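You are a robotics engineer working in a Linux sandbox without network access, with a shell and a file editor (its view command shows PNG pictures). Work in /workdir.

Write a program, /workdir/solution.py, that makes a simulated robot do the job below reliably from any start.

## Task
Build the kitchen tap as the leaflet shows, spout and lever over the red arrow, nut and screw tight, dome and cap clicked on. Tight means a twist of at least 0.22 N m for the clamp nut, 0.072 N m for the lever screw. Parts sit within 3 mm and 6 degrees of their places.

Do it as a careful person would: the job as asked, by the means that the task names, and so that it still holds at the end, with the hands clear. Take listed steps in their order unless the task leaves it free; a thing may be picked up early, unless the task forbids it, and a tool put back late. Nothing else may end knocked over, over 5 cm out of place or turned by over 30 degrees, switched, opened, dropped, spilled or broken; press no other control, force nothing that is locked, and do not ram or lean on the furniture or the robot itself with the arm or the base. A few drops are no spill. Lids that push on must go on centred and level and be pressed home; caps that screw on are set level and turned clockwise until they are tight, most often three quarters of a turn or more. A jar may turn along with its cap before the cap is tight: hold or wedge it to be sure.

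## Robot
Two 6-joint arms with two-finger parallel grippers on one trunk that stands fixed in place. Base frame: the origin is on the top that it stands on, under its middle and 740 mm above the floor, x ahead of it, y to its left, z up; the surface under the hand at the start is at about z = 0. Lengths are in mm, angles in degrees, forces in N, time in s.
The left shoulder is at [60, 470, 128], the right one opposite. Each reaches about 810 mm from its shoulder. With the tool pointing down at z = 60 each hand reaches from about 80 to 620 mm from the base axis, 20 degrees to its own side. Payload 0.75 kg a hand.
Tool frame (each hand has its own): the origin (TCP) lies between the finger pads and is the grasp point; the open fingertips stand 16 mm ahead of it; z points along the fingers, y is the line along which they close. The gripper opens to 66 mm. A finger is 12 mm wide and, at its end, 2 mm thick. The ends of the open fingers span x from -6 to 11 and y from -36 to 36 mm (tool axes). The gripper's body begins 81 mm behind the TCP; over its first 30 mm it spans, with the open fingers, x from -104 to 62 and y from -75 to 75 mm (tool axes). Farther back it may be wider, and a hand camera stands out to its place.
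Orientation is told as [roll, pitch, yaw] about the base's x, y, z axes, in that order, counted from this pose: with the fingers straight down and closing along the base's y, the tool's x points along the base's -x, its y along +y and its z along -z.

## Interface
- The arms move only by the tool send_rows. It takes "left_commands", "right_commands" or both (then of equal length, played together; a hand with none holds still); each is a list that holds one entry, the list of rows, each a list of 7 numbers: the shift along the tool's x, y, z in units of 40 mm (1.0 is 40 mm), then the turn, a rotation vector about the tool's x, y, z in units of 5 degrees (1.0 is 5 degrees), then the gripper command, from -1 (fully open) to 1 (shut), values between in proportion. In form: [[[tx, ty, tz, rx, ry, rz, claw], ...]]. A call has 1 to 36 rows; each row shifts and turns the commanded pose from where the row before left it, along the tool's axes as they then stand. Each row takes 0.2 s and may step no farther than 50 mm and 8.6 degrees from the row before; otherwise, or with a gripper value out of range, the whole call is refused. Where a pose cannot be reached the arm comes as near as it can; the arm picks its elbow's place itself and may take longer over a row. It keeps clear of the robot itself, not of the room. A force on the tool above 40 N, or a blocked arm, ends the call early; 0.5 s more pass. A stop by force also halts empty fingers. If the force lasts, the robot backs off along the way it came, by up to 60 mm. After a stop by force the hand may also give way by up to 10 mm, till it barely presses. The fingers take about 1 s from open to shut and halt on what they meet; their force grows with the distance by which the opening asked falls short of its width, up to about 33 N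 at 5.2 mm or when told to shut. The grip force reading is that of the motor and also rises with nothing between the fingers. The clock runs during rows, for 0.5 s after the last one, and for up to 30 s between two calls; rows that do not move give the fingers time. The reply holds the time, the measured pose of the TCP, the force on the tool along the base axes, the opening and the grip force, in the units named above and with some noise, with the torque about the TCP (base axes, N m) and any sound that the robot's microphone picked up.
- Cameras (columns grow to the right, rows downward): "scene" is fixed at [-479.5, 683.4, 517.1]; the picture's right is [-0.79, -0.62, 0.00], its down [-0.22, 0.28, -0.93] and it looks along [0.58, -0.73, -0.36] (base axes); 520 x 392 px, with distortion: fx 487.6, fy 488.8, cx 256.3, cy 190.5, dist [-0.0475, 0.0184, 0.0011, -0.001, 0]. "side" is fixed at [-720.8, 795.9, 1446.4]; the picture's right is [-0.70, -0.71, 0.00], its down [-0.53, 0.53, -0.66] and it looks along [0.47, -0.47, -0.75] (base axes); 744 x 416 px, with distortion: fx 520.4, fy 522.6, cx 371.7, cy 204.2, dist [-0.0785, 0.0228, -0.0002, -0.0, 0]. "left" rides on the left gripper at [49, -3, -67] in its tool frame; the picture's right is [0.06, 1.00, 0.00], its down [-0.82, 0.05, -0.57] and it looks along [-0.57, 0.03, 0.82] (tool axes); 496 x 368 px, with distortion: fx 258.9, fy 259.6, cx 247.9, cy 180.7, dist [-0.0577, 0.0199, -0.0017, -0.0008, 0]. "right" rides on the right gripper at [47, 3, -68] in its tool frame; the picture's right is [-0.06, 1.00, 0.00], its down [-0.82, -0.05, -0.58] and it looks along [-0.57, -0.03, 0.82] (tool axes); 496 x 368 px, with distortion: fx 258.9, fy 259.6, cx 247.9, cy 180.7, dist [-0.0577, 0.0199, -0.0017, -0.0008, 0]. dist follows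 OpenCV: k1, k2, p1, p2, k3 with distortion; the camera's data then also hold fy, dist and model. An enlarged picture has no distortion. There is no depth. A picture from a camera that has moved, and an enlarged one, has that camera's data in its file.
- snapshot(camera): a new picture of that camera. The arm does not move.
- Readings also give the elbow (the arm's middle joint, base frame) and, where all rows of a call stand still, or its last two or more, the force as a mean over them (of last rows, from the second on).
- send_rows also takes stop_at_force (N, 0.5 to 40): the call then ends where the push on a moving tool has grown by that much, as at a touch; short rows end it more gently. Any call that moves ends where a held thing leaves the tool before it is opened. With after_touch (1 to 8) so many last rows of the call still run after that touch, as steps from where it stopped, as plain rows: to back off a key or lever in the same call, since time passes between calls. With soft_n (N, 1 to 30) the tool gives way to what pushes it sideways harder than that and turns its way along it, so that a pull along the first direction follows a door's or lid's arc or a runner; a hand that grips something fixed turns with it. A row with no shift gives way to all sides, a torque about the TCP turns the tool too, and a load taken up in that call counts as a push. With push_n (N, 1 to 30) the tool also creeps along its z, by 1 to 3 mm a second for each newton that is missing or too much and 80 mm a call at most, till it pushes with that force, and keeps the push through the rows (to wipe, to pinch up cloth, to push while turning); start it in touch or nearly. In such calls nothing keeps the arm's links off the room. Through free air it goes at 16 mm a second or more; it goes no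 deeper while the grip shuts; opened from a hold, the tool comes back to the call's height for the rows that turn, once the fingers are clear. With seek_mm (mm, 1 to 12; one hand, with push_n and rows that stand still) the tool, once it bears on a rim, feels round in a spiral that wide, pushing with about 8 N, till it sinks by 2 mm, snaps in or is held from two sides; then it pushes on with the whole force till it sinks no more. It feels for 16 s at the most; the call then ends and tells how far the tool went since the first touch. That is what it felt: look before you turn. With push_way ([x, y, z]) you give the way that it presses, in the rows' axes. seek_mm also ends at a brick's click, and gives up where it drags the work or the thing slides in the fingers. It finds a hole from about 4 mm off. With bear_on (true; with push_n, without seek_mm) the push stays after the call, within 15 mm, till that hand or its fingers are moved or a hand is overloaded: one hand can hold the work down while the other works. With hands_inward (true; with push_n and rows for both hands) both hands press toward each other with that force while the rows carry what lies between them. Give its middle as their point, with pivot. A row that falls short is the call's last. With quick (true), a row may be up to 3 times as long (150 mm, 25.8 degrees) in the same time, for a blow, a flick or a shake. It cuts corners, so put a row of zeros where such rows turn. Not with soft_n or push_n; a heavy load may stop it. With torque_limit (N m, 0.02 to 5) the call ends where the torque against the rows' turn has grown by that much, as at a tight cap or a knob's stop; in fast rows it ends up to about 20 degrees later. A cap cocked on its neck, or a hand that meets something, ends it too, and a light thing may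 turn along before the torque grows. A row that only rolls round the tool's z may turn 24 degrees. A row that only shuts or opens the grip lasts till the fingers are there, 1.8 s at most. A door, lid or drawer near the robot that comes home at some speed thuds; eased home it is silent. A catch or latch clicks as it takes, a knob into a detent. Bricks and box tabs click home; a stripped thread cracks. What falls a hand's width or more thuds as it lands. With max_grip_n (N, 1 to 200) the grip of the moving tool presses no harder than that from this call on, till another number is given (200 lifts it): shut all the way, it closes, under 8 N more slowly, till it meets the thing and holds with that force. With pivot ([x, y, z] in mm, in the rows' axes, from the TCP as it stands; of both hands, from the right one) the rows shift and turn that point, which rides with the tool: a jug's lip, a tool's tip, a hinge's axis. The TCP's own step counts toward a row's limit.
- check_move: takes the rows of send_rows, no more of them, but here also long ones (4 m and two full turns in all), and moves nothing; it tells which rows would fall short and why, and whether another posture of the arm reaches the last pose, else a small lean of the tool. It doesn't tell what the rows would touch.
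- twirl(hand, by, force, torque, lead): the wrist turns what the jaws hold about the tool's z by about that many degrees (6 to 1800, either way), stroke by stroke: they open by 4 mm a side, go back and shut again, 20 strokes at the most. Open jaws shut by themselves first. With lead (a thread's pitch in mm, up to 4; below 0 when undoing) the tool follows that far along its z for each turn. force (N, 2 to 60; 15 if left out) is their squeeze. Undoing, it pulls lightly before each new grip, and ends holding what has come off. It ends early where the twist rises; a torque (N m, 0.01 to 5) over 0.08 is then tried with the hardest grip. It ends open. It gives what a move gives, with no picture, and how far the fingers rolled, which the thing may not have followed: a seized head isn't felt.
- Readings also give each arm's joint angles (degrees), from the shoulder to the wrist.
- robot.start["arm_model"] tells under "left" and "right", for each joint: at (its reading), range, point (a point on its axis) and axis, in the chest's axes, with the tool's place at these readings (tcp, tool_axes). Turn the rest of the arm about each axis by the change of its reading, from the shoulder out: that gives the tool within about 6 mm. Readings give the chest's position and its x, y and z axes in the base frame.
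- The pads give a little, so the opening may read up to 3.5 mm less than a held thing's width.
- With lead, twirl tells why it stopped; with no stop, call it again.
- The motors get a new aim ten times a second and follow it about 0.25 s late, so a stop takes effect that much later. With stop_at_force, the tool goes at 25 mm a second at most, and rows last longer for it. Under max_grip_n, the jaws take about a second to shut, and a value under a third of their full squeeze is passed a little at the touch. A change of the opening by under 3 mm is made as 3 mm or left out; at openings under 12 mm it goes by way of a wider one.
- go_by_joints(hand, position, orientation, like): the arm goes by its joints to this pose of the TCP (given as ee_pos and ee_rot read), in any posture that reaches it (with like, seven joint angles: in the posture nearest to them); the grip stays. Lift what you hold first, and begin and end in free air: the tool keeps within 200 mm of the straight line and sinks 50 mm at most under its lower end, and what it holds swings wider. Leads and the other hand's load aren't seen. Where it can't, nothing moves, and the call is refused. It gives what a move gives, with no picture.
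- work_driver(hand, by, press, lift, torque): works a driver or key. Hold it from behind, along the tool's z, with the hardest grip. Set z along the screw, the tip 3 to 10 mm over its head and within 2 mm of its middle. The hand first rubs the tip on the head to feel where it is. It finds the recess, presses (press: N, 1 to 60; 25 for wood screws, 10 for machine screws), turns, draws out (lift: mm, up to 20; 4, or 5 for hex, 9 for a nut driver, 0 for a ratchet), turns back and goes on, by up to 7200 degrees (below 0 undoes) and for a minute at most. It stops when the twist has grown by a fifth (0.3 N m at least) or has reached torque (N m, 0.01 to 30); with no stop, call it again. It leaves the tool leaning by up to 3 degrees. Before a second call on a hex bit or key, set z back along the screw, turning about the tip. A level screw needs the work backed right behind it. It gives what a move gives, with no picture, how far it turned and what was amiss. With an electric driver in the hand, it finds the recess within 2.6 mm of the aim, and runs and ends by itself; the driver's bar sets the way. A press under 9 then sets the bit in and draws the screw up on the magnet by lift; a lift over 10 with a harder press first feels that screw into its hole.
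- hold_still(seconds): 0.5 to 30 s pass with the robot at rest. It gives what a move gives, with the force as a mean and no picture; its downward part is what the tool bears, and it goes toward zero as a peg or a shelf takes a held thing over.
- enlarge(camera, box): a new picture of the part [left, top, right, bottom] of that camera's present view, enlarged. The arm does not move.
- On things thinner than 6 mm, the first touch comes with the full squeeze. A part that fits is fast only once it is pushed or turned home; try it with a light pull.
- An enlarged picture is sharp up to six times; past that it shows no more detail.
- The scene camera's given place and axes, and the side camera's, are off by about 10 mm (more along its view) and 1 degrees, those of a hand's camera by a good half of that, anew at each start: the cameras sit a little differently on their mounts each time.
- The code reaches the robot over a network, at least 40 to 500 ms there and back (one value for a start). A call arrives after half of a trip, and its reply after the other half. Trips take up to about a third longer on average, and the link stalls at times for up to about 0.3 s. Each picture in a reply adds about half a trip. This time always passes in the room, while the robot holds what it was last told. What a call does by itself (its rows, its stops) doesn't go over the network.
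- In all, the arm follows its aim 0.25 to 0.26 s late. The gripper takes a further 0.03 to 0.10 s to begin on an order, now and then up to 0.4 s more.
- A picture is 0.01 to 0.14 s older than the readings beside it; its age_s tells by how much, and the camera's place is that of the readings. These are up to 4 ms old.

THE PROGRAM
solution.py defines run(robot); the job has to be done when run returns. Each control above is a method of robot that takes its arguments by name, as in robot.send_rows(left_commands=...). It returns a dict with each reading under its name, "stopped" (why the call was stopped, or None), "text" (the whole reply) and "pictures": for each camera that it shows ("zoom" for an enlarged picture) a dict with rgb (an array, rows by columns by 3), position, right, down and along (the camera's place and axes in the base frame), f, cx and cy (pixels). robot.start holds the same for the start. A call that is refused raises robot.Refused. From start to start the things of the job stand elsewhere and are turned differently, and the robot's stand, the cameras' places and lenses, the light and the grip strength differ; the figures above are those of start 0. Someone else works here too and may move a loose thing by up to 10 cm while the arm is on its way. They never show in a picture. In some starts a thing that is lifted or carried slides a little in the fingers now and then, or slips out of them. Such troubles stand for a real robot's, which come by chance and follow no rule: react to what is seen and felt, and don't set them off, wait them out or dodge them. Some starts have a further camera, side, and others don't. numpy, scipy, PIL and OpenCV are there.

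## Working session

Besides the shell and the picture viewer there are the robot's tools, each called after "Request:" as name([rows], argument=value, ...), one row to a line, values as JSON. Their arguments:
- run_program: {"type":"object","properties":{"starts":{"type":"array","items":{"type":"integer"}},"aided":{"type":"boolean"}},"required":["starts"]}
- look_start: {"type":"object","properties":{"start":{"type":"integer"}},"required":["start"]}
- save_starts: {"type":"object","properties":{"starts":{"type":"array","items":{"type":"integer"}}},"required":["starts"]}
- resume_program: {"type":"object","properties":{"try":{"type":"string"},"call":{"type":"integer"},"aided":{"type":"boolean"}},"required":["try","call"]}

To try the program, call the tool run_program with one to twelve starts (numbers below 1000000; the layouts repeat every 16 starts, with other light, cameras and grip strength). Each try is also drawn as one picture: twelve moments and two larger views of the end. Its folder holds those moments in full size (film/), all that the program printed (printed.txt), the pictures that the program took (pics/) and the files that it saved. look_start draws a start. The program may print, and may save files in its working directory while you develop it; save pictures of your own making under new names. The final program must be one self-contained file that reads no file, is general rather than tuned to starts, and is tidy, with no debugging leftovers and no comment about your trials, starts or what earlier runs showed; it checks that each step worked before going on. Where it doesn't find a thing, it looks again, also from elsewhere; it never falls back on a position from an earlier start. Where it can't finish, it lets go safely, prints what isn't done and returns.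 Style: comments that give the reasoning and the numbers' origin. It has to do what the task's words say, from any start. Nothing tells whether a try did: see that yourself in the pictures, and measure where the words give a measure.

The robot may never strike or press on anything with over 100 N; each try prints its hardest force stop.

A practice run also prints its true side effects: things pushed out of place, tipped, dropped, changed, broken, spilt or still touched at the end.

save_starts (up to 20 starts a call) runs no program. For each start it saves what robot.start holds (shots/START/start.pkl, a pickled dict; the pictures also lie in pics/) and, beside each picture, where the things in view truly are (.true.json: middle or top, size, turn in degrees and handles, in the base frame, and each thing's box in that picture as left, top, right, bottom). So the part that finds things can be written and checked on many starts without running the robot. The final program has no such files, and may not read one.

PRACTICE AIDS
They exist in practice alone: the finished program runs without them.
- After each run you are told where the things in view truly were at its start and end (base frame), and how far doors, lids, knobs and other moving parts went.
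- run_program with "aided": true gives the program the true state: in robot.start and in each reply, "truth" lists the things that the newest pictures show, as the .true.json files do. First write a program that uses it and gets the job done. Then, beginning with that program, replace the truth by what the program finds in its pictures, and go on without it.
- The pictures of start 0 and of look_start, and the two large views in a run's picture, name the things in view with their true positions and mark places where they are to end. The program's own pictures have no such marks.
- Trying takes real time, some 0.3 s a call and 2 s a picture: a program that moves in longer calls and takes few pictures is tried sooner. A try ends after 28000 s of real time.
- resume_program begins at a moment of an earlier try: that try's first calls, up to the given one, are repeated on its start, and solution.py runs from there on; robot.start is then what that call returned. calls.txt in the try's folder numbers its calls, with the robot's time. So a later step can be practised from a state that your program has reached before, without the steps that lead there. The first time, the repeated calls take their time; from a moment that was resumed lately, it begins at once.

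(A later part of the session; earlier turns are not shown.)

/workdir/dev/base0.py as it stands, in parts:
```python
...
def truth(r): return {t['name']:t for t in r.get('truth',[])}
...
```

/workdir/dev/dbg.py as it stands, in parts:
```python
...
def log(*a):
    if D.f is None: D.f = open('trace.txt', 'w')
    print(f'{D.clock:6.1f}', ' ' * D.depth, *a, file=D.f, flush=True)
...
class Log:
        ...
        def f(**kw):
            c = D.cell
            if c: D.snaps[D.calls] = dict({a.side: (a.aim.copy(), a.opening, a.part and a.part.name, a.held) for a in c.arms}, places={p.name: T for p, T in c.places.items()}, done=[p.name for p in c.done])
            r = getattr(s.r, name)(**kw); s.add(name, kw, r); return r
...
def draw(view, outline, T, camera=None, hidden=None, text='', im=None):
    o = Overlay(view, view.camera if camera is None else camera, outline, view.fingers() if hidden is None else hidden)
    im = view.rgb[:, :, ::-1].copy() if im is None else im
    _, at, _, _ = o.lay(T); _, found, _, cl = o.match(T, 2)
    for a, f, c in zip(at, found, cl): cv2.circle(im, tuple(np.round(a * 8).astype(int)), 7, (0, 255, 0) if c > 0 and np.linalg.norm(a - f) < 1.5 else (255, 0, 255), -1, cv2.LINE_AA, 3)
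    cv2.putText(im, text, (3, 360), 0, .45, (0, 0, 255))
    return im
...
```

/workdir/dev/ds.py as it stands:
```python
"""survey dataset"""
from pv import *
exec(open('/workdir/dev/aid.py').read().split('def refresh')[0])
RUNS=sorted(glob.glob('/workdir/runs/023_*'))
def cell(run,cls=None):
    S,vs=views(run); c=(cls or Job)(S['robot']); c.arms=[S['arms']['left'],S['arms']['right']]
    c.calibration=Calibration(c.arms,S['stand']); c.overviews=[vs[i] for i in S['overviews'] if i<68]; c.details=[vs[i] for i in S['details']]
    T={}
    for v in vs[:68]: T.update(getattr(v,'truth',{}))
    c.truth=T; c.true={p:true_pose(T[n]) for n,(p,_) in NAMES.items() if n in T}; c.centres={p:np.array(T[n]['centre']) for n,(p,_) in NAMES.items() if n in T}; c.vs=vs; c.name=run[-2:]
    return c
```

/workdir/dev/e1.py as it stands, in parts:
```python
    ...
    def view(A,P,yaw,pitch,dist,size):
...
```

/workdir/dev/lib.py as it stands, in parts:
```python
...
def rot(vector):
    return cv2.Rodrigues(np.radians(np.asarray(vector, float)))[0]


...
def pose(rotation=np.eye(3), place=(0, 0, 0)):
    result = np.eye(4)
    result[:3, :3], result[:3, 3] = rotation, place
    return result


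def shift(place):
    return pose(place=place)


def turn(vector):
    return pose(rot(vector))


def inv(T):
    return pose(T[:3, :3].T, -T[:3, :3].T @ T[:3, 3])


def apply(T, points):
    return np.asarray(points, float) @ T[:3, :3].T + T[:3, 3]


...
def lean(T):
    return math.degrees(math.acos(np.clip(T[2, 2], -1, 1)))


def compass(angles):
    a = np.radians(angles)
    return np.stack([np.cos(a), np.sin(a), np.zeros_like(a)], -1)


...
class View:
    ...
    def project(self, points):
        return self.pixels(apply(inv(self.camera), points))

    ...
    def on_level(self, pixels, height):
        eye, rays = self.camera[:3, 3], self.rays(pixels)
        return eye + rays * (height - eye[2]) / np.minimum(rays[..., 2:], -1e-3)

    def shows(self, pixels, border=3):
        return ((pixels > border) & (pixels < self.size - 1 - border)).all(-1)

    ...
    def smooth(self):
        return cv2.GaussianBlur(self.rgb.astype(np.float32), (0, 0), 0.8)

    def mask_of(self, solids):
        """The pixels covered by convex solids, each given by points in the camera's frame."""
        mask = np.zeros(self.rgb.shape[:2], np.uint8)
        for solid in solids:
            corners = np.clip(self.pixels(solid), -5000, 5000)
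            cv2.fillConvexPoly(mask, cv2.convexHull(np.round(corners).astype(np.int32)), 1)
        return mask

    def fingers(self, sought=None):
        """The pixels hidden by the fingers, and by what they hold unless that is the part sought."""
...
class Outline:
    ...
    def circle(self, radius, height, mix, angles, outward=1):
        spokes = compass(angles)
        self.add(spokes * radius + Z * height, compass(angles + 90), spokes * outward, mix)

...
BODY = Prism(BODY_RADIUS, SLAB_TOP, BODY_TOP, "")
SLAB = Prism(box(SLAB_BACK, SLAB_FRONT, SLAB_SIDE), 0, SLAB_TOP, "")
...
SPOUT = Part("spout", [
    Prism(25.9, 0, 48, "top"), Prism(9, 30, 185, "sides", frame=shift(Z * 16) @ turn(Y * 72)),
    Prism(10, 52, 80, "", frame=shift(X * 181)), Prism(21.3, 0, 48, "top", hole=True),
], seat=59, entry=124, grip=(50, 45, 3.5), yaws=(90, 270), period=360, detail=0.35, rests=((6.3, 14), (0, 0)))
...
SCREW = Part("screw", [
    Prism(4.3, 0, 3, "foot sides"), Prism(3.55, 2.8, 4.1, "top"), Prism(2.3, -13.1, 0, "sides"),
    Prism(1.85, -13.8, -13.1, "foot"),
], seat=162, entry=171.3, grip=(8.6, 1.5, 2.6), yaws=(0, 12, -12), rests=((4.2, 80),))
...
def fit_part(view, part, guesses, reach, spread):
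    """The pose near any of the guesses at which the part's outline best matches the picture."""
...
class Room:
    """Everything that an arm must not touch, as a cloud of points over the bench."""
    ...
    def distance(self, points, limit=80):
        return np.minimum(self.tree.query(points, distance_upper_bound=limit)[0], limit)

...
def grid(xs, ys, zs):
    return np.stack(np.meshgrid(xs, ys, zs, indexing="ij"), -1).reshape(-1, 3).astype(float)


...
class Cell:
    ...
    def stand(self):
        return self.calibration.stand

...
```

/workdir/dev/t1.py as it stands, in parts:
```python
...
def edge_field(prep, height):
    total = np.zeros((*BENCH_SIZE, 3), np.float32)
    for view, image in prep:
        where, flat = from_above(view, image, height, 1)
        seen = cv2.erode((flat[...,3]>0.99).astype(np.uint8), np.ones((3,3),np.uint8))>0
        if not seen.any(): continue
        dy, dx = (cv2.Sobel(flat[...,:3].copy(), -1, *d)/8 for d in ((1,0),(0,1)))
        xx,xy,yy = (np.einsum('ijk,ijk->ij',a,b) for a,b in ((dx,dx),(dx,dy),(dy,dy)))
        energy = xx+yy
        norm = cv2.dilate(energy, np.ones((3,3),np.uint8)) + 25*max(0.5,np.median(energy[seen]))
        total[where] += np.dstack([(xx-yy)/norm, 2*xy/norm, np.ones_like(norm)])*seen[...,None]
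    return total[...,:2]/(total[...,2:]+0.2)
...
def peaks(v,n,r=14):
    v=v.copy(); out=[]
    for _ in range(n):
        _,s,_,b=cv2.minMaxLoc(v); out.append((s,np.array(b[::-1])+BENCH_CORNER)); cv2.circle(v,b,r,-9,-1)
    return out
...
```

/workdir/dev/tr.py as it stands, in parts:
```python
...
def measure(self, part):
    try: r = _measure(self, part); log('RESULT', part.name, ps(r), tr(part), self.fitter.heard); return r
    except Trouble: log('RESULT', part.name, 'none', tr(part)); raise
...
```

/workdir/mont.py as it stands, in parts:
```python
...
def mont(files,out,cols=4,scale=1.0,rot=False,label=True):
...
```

View /workdir/v/a.png

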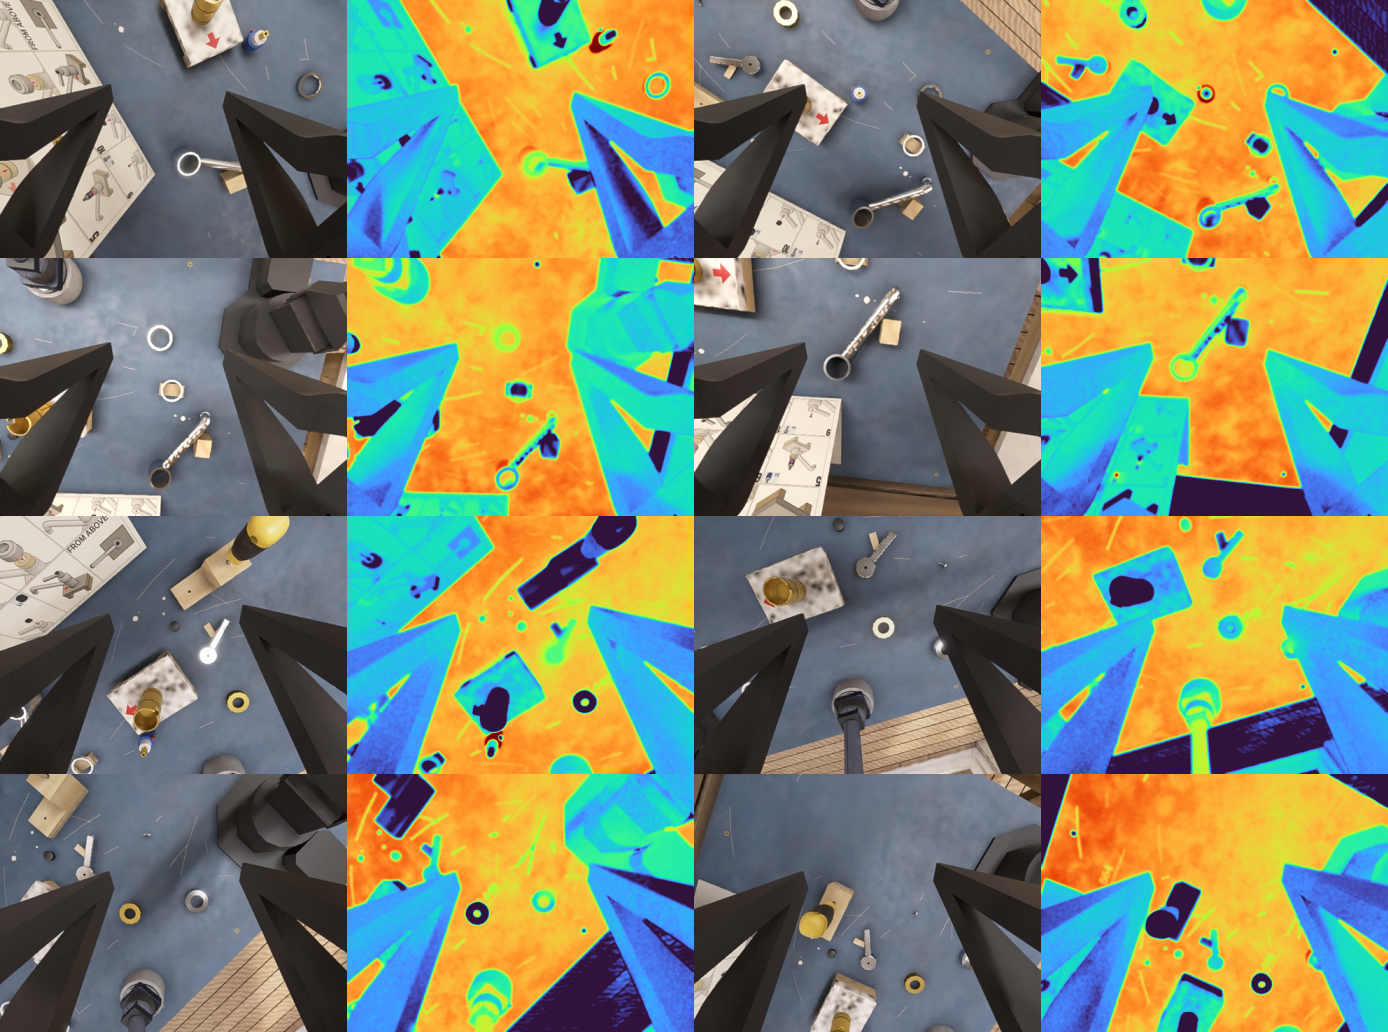

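```bash
cd /workdir && export OMP_NUM_THREADS=1; cat > dev/t8.py <<'E'
from t1 import *
def tint(view):
    r,g,b=np.log(view.smooth()+3).transpose(2,0,1); return b-r
def carve(c, known):
    xs,ys,zs=np.arange(0,800,5)-60,np.arange(0,1200,5)-600,np.arange(0,280,8)
    cells=grid(xs,ys,zs).astype(np.float32); votes=np.zeros((3,len(cells)),np.uint8)
    for arm in c.arms:
        views=[v for v in c.overviews if v.arm is arm]
        counts,edges=np.histogram(np.concatenate([tint(v)[v.fingers()==0] for v in views]),np.arange(-1,1,.02))
        usual=edges[ndimage.gaussian_filter1d(counts*1.0,3).argmax()]
        for v in views:
            kind=np.where(cv2.erode(cv2.medianBlur((abs(tint(v)-usual)<.17).astype(np.uint8),5),None),1,2)
            tc=inv(v.camera); sol=[apply(tc,s) for s in known]
            kind[(v.fingers()|cv2.dilate(v.mask_of([s for s in sol if s[:,2].min()>20]),None,iterations=4))>0]=0
            at=np.round(v.project(cells)).astype(int); seen=np.flatnonzero(v.shows(at))
            votes[kind[at[seen,1],at[seen,0]],seen]+=1
    return cells.reshape(160,240,-1,3),votes.reshape(3,160,240,-1)
if __name__=='__main__':
  ims=[]
  for run in RUNS[::2]:
    c=cell(run); t=time.time(); off=shift(np.r_[(c.stand[:2,3]-np.round((c.stand[:2,3]-[30,10])/50)*50-[30,10]),0])
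    known=[apply(off@T,s) for p,T in c.true.items() for s in p.solids]+[apply(c.stand,q.hull) for q in (SLAB,BODY)]
    cells,(_,free,blk)=carve(c,known); occ=(blk>0)&(free<=blk/8); print(time.time()-t)
    base=np.dstack([free[...,0]>0,occ[...,0]*0,occ[...,0]]).astype(np.uint8)*200
    h=(cells[...,2]*(occ&(blk>1))).max(2)*occ[...,0]; h2=np.cumprod(occ,2).sum(2)*8
    ims+=[cv2.resize(i,None,fx=2,fy=2,interpolation=0)[::-1,::-1] for i in (base,cv2.applyColorMap((h*.9).astype(np.uint8),cv2.COLORMAP_TURBO),cv2.applyColorMap((h2*.9).astype(np.uint8),cv2.COLORMAP_TURBO))]
  mont(ims,'v/a.png',3,.9)
E
python3 dev/t8.py
```

```text
3.4097015857696533
3.431018352508545
3.391756296157837
3.3416178226470947
3.4878828525543213
```

View /workdir/v/a.png

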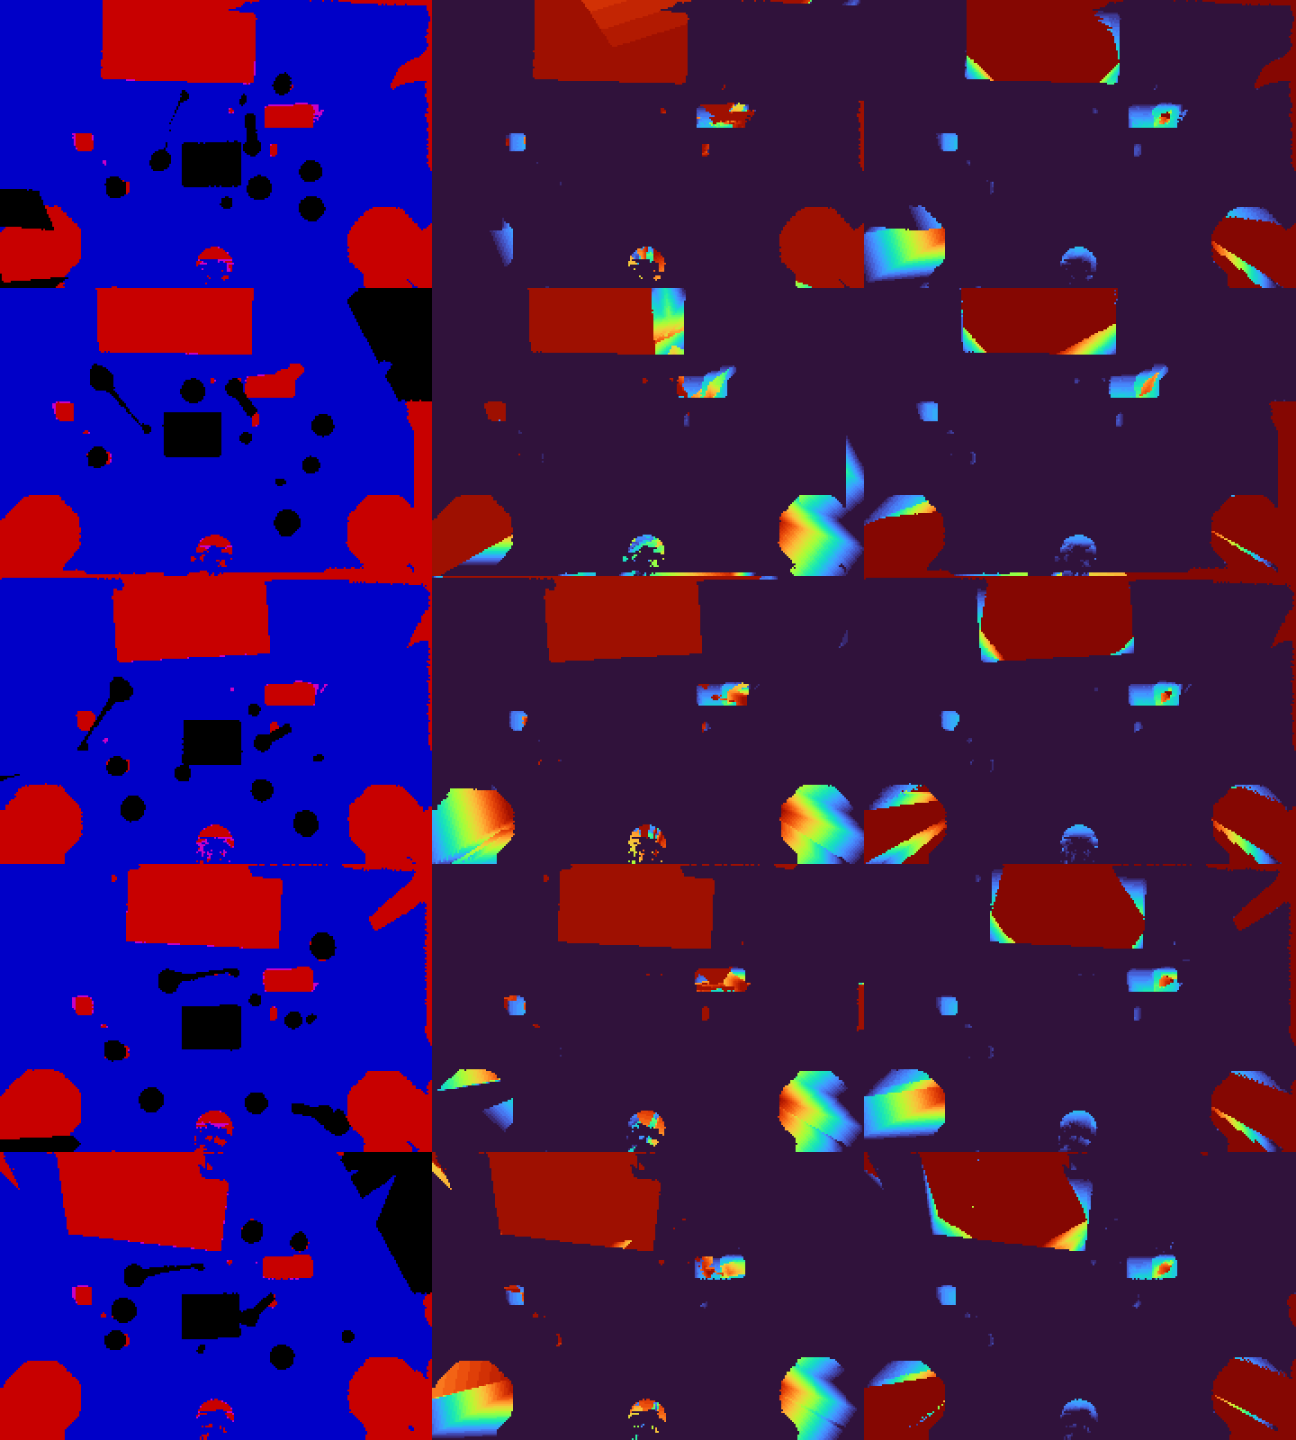

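```bash
cd /workdir && export OMP_NUM_THREADS=1; cat > dev/t9.py <<'E'
from t8 import *
ims=[]
for run in RUNS:
    c=cell(run); off=shift(np.r_[(c.stand[:2,3]-np.round((c.stand[:2,3]-[30,10])/50)*50-[30,10]),0])
    known=[apply(off@T,s) for p,T in c.true.items() for s in p.solids]+[apply(c.stand,q.hull) for q in (SLAB,BODY)]
    cells,(_,free,blk)=carve(c,known); occ=(blk>0)&(free<=blk/8)
    for k in range(1,occ.shape[2]): occ[...,k]&=ndimage.binary_dilation(occ[...,k-1])&occ[...,0]
    d=apply(off,c.truth['cross screwdriver']['centre']); i,j=((d[:2]-BENCH_CORNER)/5).round().astype(int); o=occ[i-12:i+13,j-14:j+20]
    im=np.hstack([o.any(0).T[::-1],o.any(1).T[::-1]]).astype(np.uint8)*200; im=cv2.cvtColor(cv2.resize(im,None,fx=5,fy=8,interpolation=0),cv2.COLOR_GRAY2BGR)
    for x in (72,170+62): cv2.rectangle(im,(x-17,276-209),(x+17,276-115),(0,0,255))
    ims.append(im)
mont(ims,'v/a.png',5,.9)
E
python3 dev/t9.py
```

```text
(no output)
```

View /workdir/v/a.png

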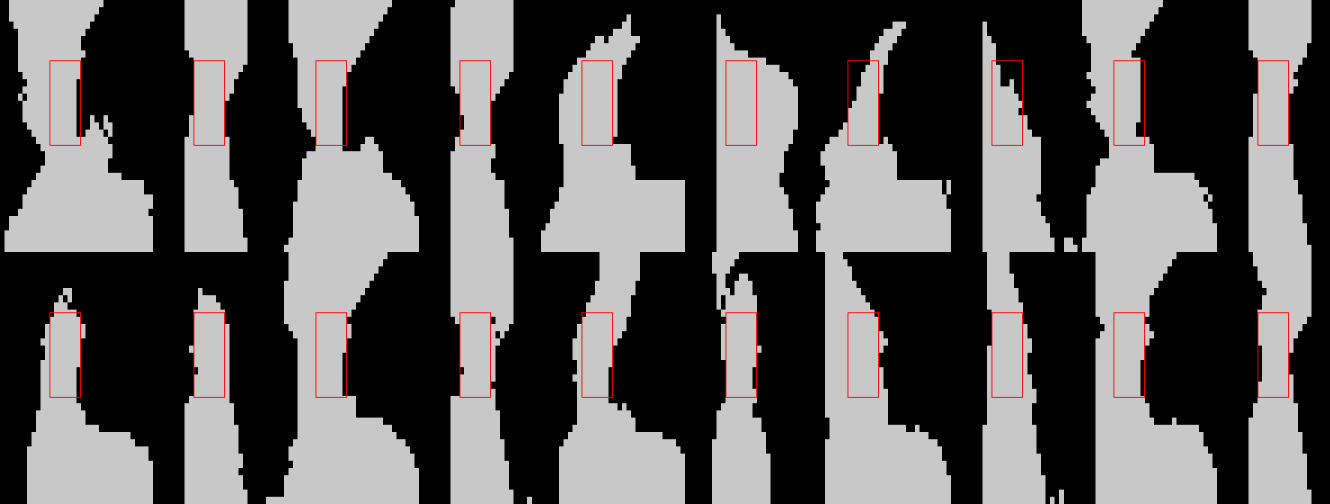

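```bash
cd /workdir && export OMP_NUM_THREADS=1; cat > dev/t10.py <<'E'
from t8 import *
c=cell(RUNS[3]); t=c.truth['cross screwdriver']; print(t); p=np.array(t['centre'])+[0,0,90]; ims=[]
for v in c.overviews:
    u=v.project(p)
    if v.shows(u):
        im=v.rgb[:,:,::-1].copy(); m=cv2.applyColorMap(((tint(v)-.38)*300+170).clip(0,255).astype(np.uint8),cv2.COLORMAP_TURBO); m[v.fingers()>0]//=3
        for i in (im,m): cv2.circle(i,tuple(u.astype(int)),5,(0,0,255))
        ims+=[im,m]
mont(ims,'v/a.png',6,.5)
E
python3 dev/t10.py
```

```text
{'name': 'cross screwdriver', 'centre': [459.0, -185.0, 106.0], 'size': [204.0, 34.0, 31.0], 'yaw': 92.0, 'tilt': 88, 'foot_top_z': [4.0, 209.0], 'handles': [[459.0, -187.0, 163.0]]}
```

View /workdir/v/a.png

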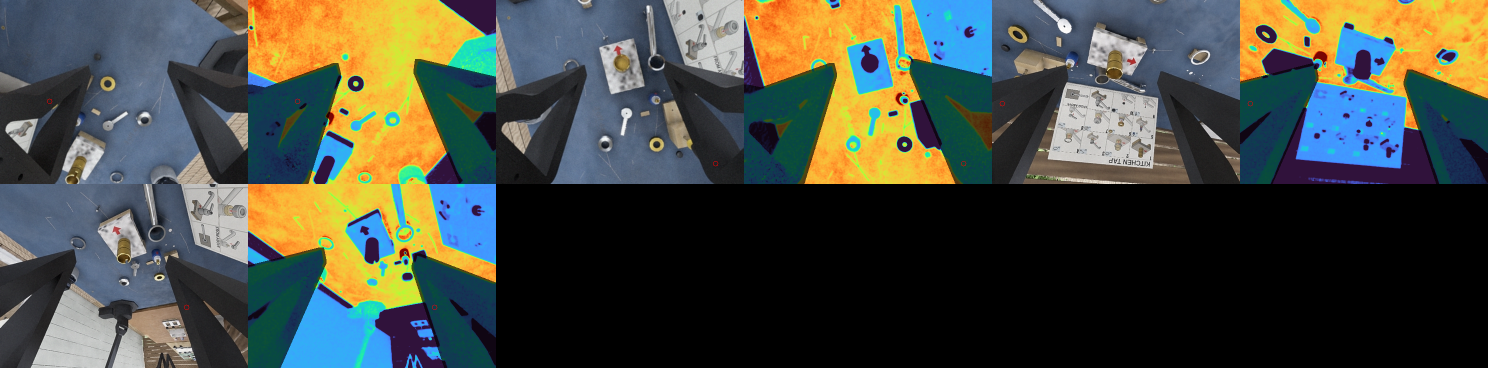

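```bash
cd /workdir && export OMP_NUM_THREADS=1
cat > dev/t11.py <<'E'
from ds import *
import time
c=cell(RUNS[7]); v=c.vs[91]; T=v.fits[0][1]; top=apply(T,Z*48); gs=[]
for yaw in (56,61,66,71,76):
  for p in range(-16,17,8):
    for r in range(-16,17,8):
        R=turn(Z*yaw)@turn(Y*p)@turn(X*r); R=shift(Z*26*math.sin(math.radians(lean(R))))@R; gs.append(shift((top-apply(R,Z*48))*[1,1,0])@R)
t=time.time(); f=fit_part(v,SPOUT,gs,20,[5,5,10,10,10,3]); print(f.share,f.count,Rotation.from_matrix(f.pose[:3,:3]).as_euler('ZYX',degrees=True),f.pose[:3,3],apply(f.pose,[83,0,42.5]),time.time()-t,len(gs))
cv2.imwrite('v/a.png',draw(v,SPOUT.outline,f.pose))
E
python3 dev/t11.py
```

```text
0.8571428571428571 108 [63.62  4.35 15.68] [237.65 300.77   6.51] [286.08 372.6   41.01] 0.5436742305755615 125
```

```bash
cd /workdir && export OMP_NUM_THREADS=1; cat > src/72_bench.py <<'E'


# ---------------------------------------------------------------- the bench, from many pictures

BENCH_CORNER, BENCH_SIZE = np.array([-40, -560]), np.array([760, 1120])  # as far as the arms reach
CUBE = np.array([5, 5, 8])  # the grain of the map of obstacles
TALLEST = 216  # the driver in its holder; only the leaflet is higher
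LEAFLET_SIDE, LEAFLET_TOP, LEAFLET_SLOPE = 212, 266, 0.56  # an A3 sheet that leans back by 30 degrees


def tint(view):
    """The ratio of blue to red, which shadows hardly change."""
    r, _, b = np.log(view.smooth() + 3).transpose(2, 0, 1)
    return b - r


def carve(views, cubes, known):
    """For each cube, how many pictures show the bare bench through it, and how many an unknown thing."""
    votes = np.zeros((3, len(cubes)), np.uint8)
    for arm in {view.arm for view in views}:
        own = [view for view in views if view.arm is arm]
        counts, tints = np.histogram(np.concatenate([tint(v)[v.fingers() == 0] for v in own]), np.arange(-1, 1, 0.02))
        bench = tints[ndimage.gaussian_filter1d(counts * 1.0, 3).argmax()]
        for view in own:
            bare = np.abs(tint(view) - bench) < 0.17  # half of the way to grey
            kind = np.where(cv2.erode(cv2.medianBlur(bare.astype(np.uint8), 5), None), 1, 2)
            solids = [apply(inv(view.camera), solid) for solid in known]
            covered = view.mask_of([solid for solid in solids if solid[:, 2].min() > 20])
            kind[(view.fingers() | cv2.dilate(covered, None, iterations=4)) > 0] = 0
            at = np.round(view.project(cubes)).astype(int)
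            seen = np.flatnonzero(view.shows(at))
            votes[kind[at[seen, 1], at[seen, 0]], seen] += 1
    return votes[1:]


def find_leaflet(floor, bare, covered):
    """The middle of the leaflet's foot, with x to its back: a line with bare bench before and beside it."""
    patch = grid(*[np.arange(-55, 56) * CUBE[0]] * 2, 0).reshape(111, 111, 3)
    options = []
    for yaw in range(0, 360, 2):
        behind, along, _ = np.moveaxis(patch @ rot(Z * yaw), -1, 0)
        under, round_it = ((np.abs(along) < LEAFLET_SIDE + more) & (behind > -more) & (behind < 40) for more in (0, 30))
        round_it &= ~under
        votes = cv2.filter2D(covered * 1.0 - bare, -1, under / under.sum() - round_it / round_it.sum(),
                             borderType=cv2.BORDER_CONSTANT)
        options.append((votes.max(), yaw, shift(floor.reshape(-1, 3)[votes.argmax()]) @ turn(Z * yaw)))
    score, _, foot = max(options)
    return foot if score > 1.2 else None  # a perfect match has 2


def map_clutter(views, known, body):
    """Points on all that stands on the bench besides the known solids and the robot, and where parts can lie."""
    axes = [np.arange(low, high, step) for low, high, step in
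            zip(np.r_[BENCH_CORNER, 0], np.r_[BENCH_CORNER + BENCH_SIZE, TALLEST + 1], CUBE)]
    cubes = grid(*axes).reshape(*map(len, axes), 3)
    through, stopped = carve(views, cubes.reshape(-1, 3), known).reshape(2, *cubes.shape[:3])
    filled, floor = through <= stopped / 8, cubes[:, :, 0]  # one picture in nine may err; what none shows is filled
    bare = ~filled[..., 0]
    top = cv2.fillConvexPoly(np.zeros(bare.shape, np.uint8), cv2.convexHull(np.argwhere(bare)[:, ::-1]), 1) > 0
    top &= Room(body * [1, 1, 0]).distance(floor) > 20
    leaflet, face = find_leaflet(floor, bare, ~bare & (stopped[..., 0] > 0)), np.zeros((0, 3))
    if leaflet is not None:
        face = grid(0, np.linspace(-LEAFLET_SIDE, LEAFLET_SIDE, 54), np.linspace(0, LEAFLET_TOP, 36))
        face = apply(leaflet, face + X * face[:, 2:] * LEAFLET_SLOPE)
        behind, along, _ = np.moveaxis(apply(inv(leaflet), floor), -1, 0)
        top &= (behind < -8) | (np.abs(along) > LEAFLET_SIDE + 10 + np.where(bare, 0, behind / 2))
    filled[..., 0] &= top & (stopped[..., 0] > 0)
    for level in range(1, filled.shape[2]):  # nothing floats, or juts out past its own foot
        filled[..., level] &= filled[..., 0] & ndimage.binary_dilation(filled[..., level - 1])
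    # Paint marks are flat, but carve no better than low blocks. Both are sunk a little, so that they
    # keep parts from being put there, yet not fingers from coming down. What is under 20 mm wide counts so.
    solid = filled & ndimage.binary_opening(filled[..., 0], np.ones((5, 5)))[..., None]
    return np.vstack([face, cubes[solid & ~ndimage.binary_erosion(solid)], floor[filled[..., 0]] - 3 * Z]), top


def edge_field(image, seen):
    """Each pixel's edge as a vector at twice its angle, so that light on dark adds to dark on light."""
    dy, dx = (cv2.Sobel(image, -1, *d) / 8 for d in ((1, 0), (0, 1)))
    xx, xy, yy = (np.einsum("ijk,ijk->ij", a, b) for a, b in ((dx, dx), (dx, dy), (dy, dy)))
    strongest = cv2.dilate(xx + yy, None) + 25 * max(0.5, np.median((xx + yy)[seen]))
    return np.dstack([xx - yy, 2 * xy]) / strongest[..., None]


def specks(image, seen):
    """How far each pixel is unlike its surroundings, and how far darker, which paint and scratches never are."""
    around = cv2.medianBlur(image.astype(np.uint8), 27) + 0.5
    off = (image - around) / (around.mean(-1, keepdims=True) + 2)
    return np.dstack([3 * np.linalg.norm(off, axis=-1), -6 * off.mean(-1)]).clip(0, 1)


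class Chart:
    """Pictures laid over each other as if from straight above, a pixel to the mm.

    They agree only on what lies at the height for which they are laid.
    """

    def __init__(self, views):
        self.views = views
        self.images = [np.dstack([view.smooth(), 1 - view.fingers()]).astype(np.float32) for view in views]
        self.mean = functools.cache(self.mean)

    def mean(self, measure, height):
        total = np.zeros((*BENCH_SIZE, 3), np.float32)
        for view, image in zip(self.views, self.images):
            corners = view.on_level(grid((0, 1), (0, 1), 0)[:, :2] * view.size, height)[:, :2] - BENCH_CORNER
            low, high = (c.clip(0, BENCH_SIZE - 1).astype(int) for c in (corners.min(0), corners.max(0)))
            lens = np.c_[X * view.f, Y * view.f, np.r_[view.centre, 1]]
            warp = lens @ inv(view.camera)[:3] @ shift(np.r_[BENCH_CORNER + low, height])[:, [1, 0, 3]]
            flat = cv2.warpPerspective(image, warp, (high + 1 - low)[::-1], flags=cv2.WARP_INVERSE_MAP | cv2.INTER_LINEAR)
            seen = cv2.erode(flat[..., 3].copy(), None) > 0.99
            if seen.any():
                values = np.dstack([measure(flat[..., :3].copy(), seen), seen])
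                total[low[0]:high[0] + 1, low[1]:high[1] + 1] += values * seen[..., None]
        return total[..., :2] / (total[..., 2:] + 0.2)

    def weigh(self, measure, height, kernels):
        field = self.mean(measure, height)
        return [cv2.filter2D(field[..., k], -1, kernel) for k, kernel in enumerate(kernels)]

    def votes(self, part, rest):
        """For each place, how much it looks as if the part lay there so."""
        x, y = np.mgrid[-32:33, -32:33]
        if part is SCREW:  # a speck of 19 by 7 mm with some shadow, on plain ground
            votes = []
            for c, s, _ in compass(np.arange(0, 180, 20)):
                off = np.hypot((np.abs(x * c + y * s) - 6).clip(0), y * c - x * s)
                core, wider, ground = (m / m.sum() for m in (off < 3.5, off < 5.5, np.abs(off - 8.5) < 2.5))
                unlike, darker = self.weigh(specks, rest[2, 3], (core - 1.5 * ground, wider - ground))
                votes.append(np.minimum(unlike, 0.4) + 2 * np.minimum(darker, 0.15))
            return np.max(votes, 0)
        votes, twice = 0, 2 * np.arctan2(y, x)
        rims = [(np.linalg.norm(piece.rim[0], axis=1).mean(), apply(rest, Z * piece.high)[2])
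                for piece in part.pieces if "top" in piece.edges and len(piece.corners) >= 12]
        for radius, height in rims:
            ring = np.exp(-0.5 * (np.hypot(x, y) - radius) ** 2)
            votes += sum(self.weigh(edge_field, 4 * round(height / 4), (ring * np.cos(twice), ring * np.sin(twice))))
        return votes / sum(2 * np.pi * radius for radius, _ in rims)
E
cat > dev/t12.py <<'E'
from ds import *
from t1 import peaks
import t1,time
t1.BENCH_CORNER=BENCH_CORNER
ims=[]
for run in RUNS:
    c=cell(run); off=shift(np.r_[(c.stand[:2,3]-np.round((c.stand[:2,3]-[30,10])/50)*50-[30,10]),0]); t=time.time()
    known=[apply(off@T,s) for p,T in c.true.items() for s in p.solids]+[apply(c.stand,q.hull) for q in (SLAB,BODY)]
    cl,top=map_clutter(c.overviews,known,c.body); t=time.time()-t
    L=c.truth['leaflet']; lt=off@shift(np.array(L['centre'])*[1,1,0])@turn(Z*L['yaw']); f=apply(inv(lt),cl[:54*36]); foot=f[f[:,2]<1]
    ch=Chart(c.details); v=ch.votes(SCREW,SCREW.rests[0])*np.kron(top,np.ones((5,5))); pk=peaks(v,40); d=[np.linalg.norm(q-c.centres[SCREW][:2]) for s,q in pk]; k=int(np.argmin(d))
    print(c.name,f'{t:.0f}s',len(cl),foot[[0,-1],:2].round().tolist(),f'screw #{k} d{d[k]:.0f} {pk[k][0]:.2f}',np.round([s for s,q in pk[:6]],2))
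    h=np.zeros(top.shape); ij=((cl[:,:2]-BENCH_CORNER)/5).round().astype(int).clip(0,np.array(top.shape)-1); np.maximum.at(h,(ij[:,0],ij[:,1]),cl[:,2]+25)
    im=cv2.applyColorMap((h*.85).astype(np.uint8),cv2.COLORMAP_TURBO); im[~top&(h==0)]=90; im=cv2.resize(im,None,fx=2,fy=2,interpolation=0)
    for s,q in pk[:4]: cv2.circle(im,tuple(((q-BENCH_CORNER)*.4)[::-1].astype(int)),3,(255,255,255))
    for p,T in c.true.items(): cv2.circle(im,tuple(((apply(off,T[:3,3])[:2]-BENCH_CORNER)*.4)[::-1].astype(int)),int(p.span*.2),(0,255,0))
    ims.append(im[::-1,::-1])
mont(ims,'v/a.png',3,1)
E
python3 build.py dbg.py aid.py tr.py x2.py; python3 dev/t12.py
```

```text
19 4s 6040 [[210.0, -100.0], [-214.0, -93.0]] screw #0 d4 0.67 [0.67 0.66 0.64 0.59 0.58 0.56]
23 3s 4692 [[209.0, -98.0], [-215.0, -98.0]] screw #0 d5 0.70 [0.7  0.67 0.63 0.58 0.56 0.55]
33 3s 5050 [[213.0, -101.0], [-211.0, -94.0]] screw #0 d4 0.70 [0.7  0.68 0.65 0.65 0.63 0.62]
34 3s 4895 [[213.0, -95.0], [-211.0, -95.0]] screw #0 d2 0.68 [0.68 0.67 0.62 0.6  0.6  0.58]
36 3s 4375 [[212.0, -96.0], [-212.0, -96.0]] screw #0 d8 0.70 [0.7  0.65 0.61 0.59 0.59 0.58]
41 3s 4189 [[202.0, -102.0], [-222.0, -94.0]] screw #0 d2 0.70 [0.7  0.66 0.62 0.6  0.6  0.58]
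42 3s 7265 [[213.0, -94.0], [-211.0, -101.0]] screw #0 d4 0.70 [0.7  0.64 0.64 0.63 0.6  0.59]
43 4s 6612 [[214.0, -95.0], [-210.0, -95.0]] screw #1 d3 0.68 [0.7  0.68 0.67 0.64 0.63 0.63]
45 3s 4636 [[209.0, -93.0], [-215.0, -100.0]] screw #0 d1 0.70 [0.7  0.7  0.7  0.67 0.6  0.6 ]
46 3s 6246 [[210.0, -93.0], [-214.0, -100.0]] screw #1 d9 0.70 [0.7  0.7  0.64 0.6  0.6  0.57]
```

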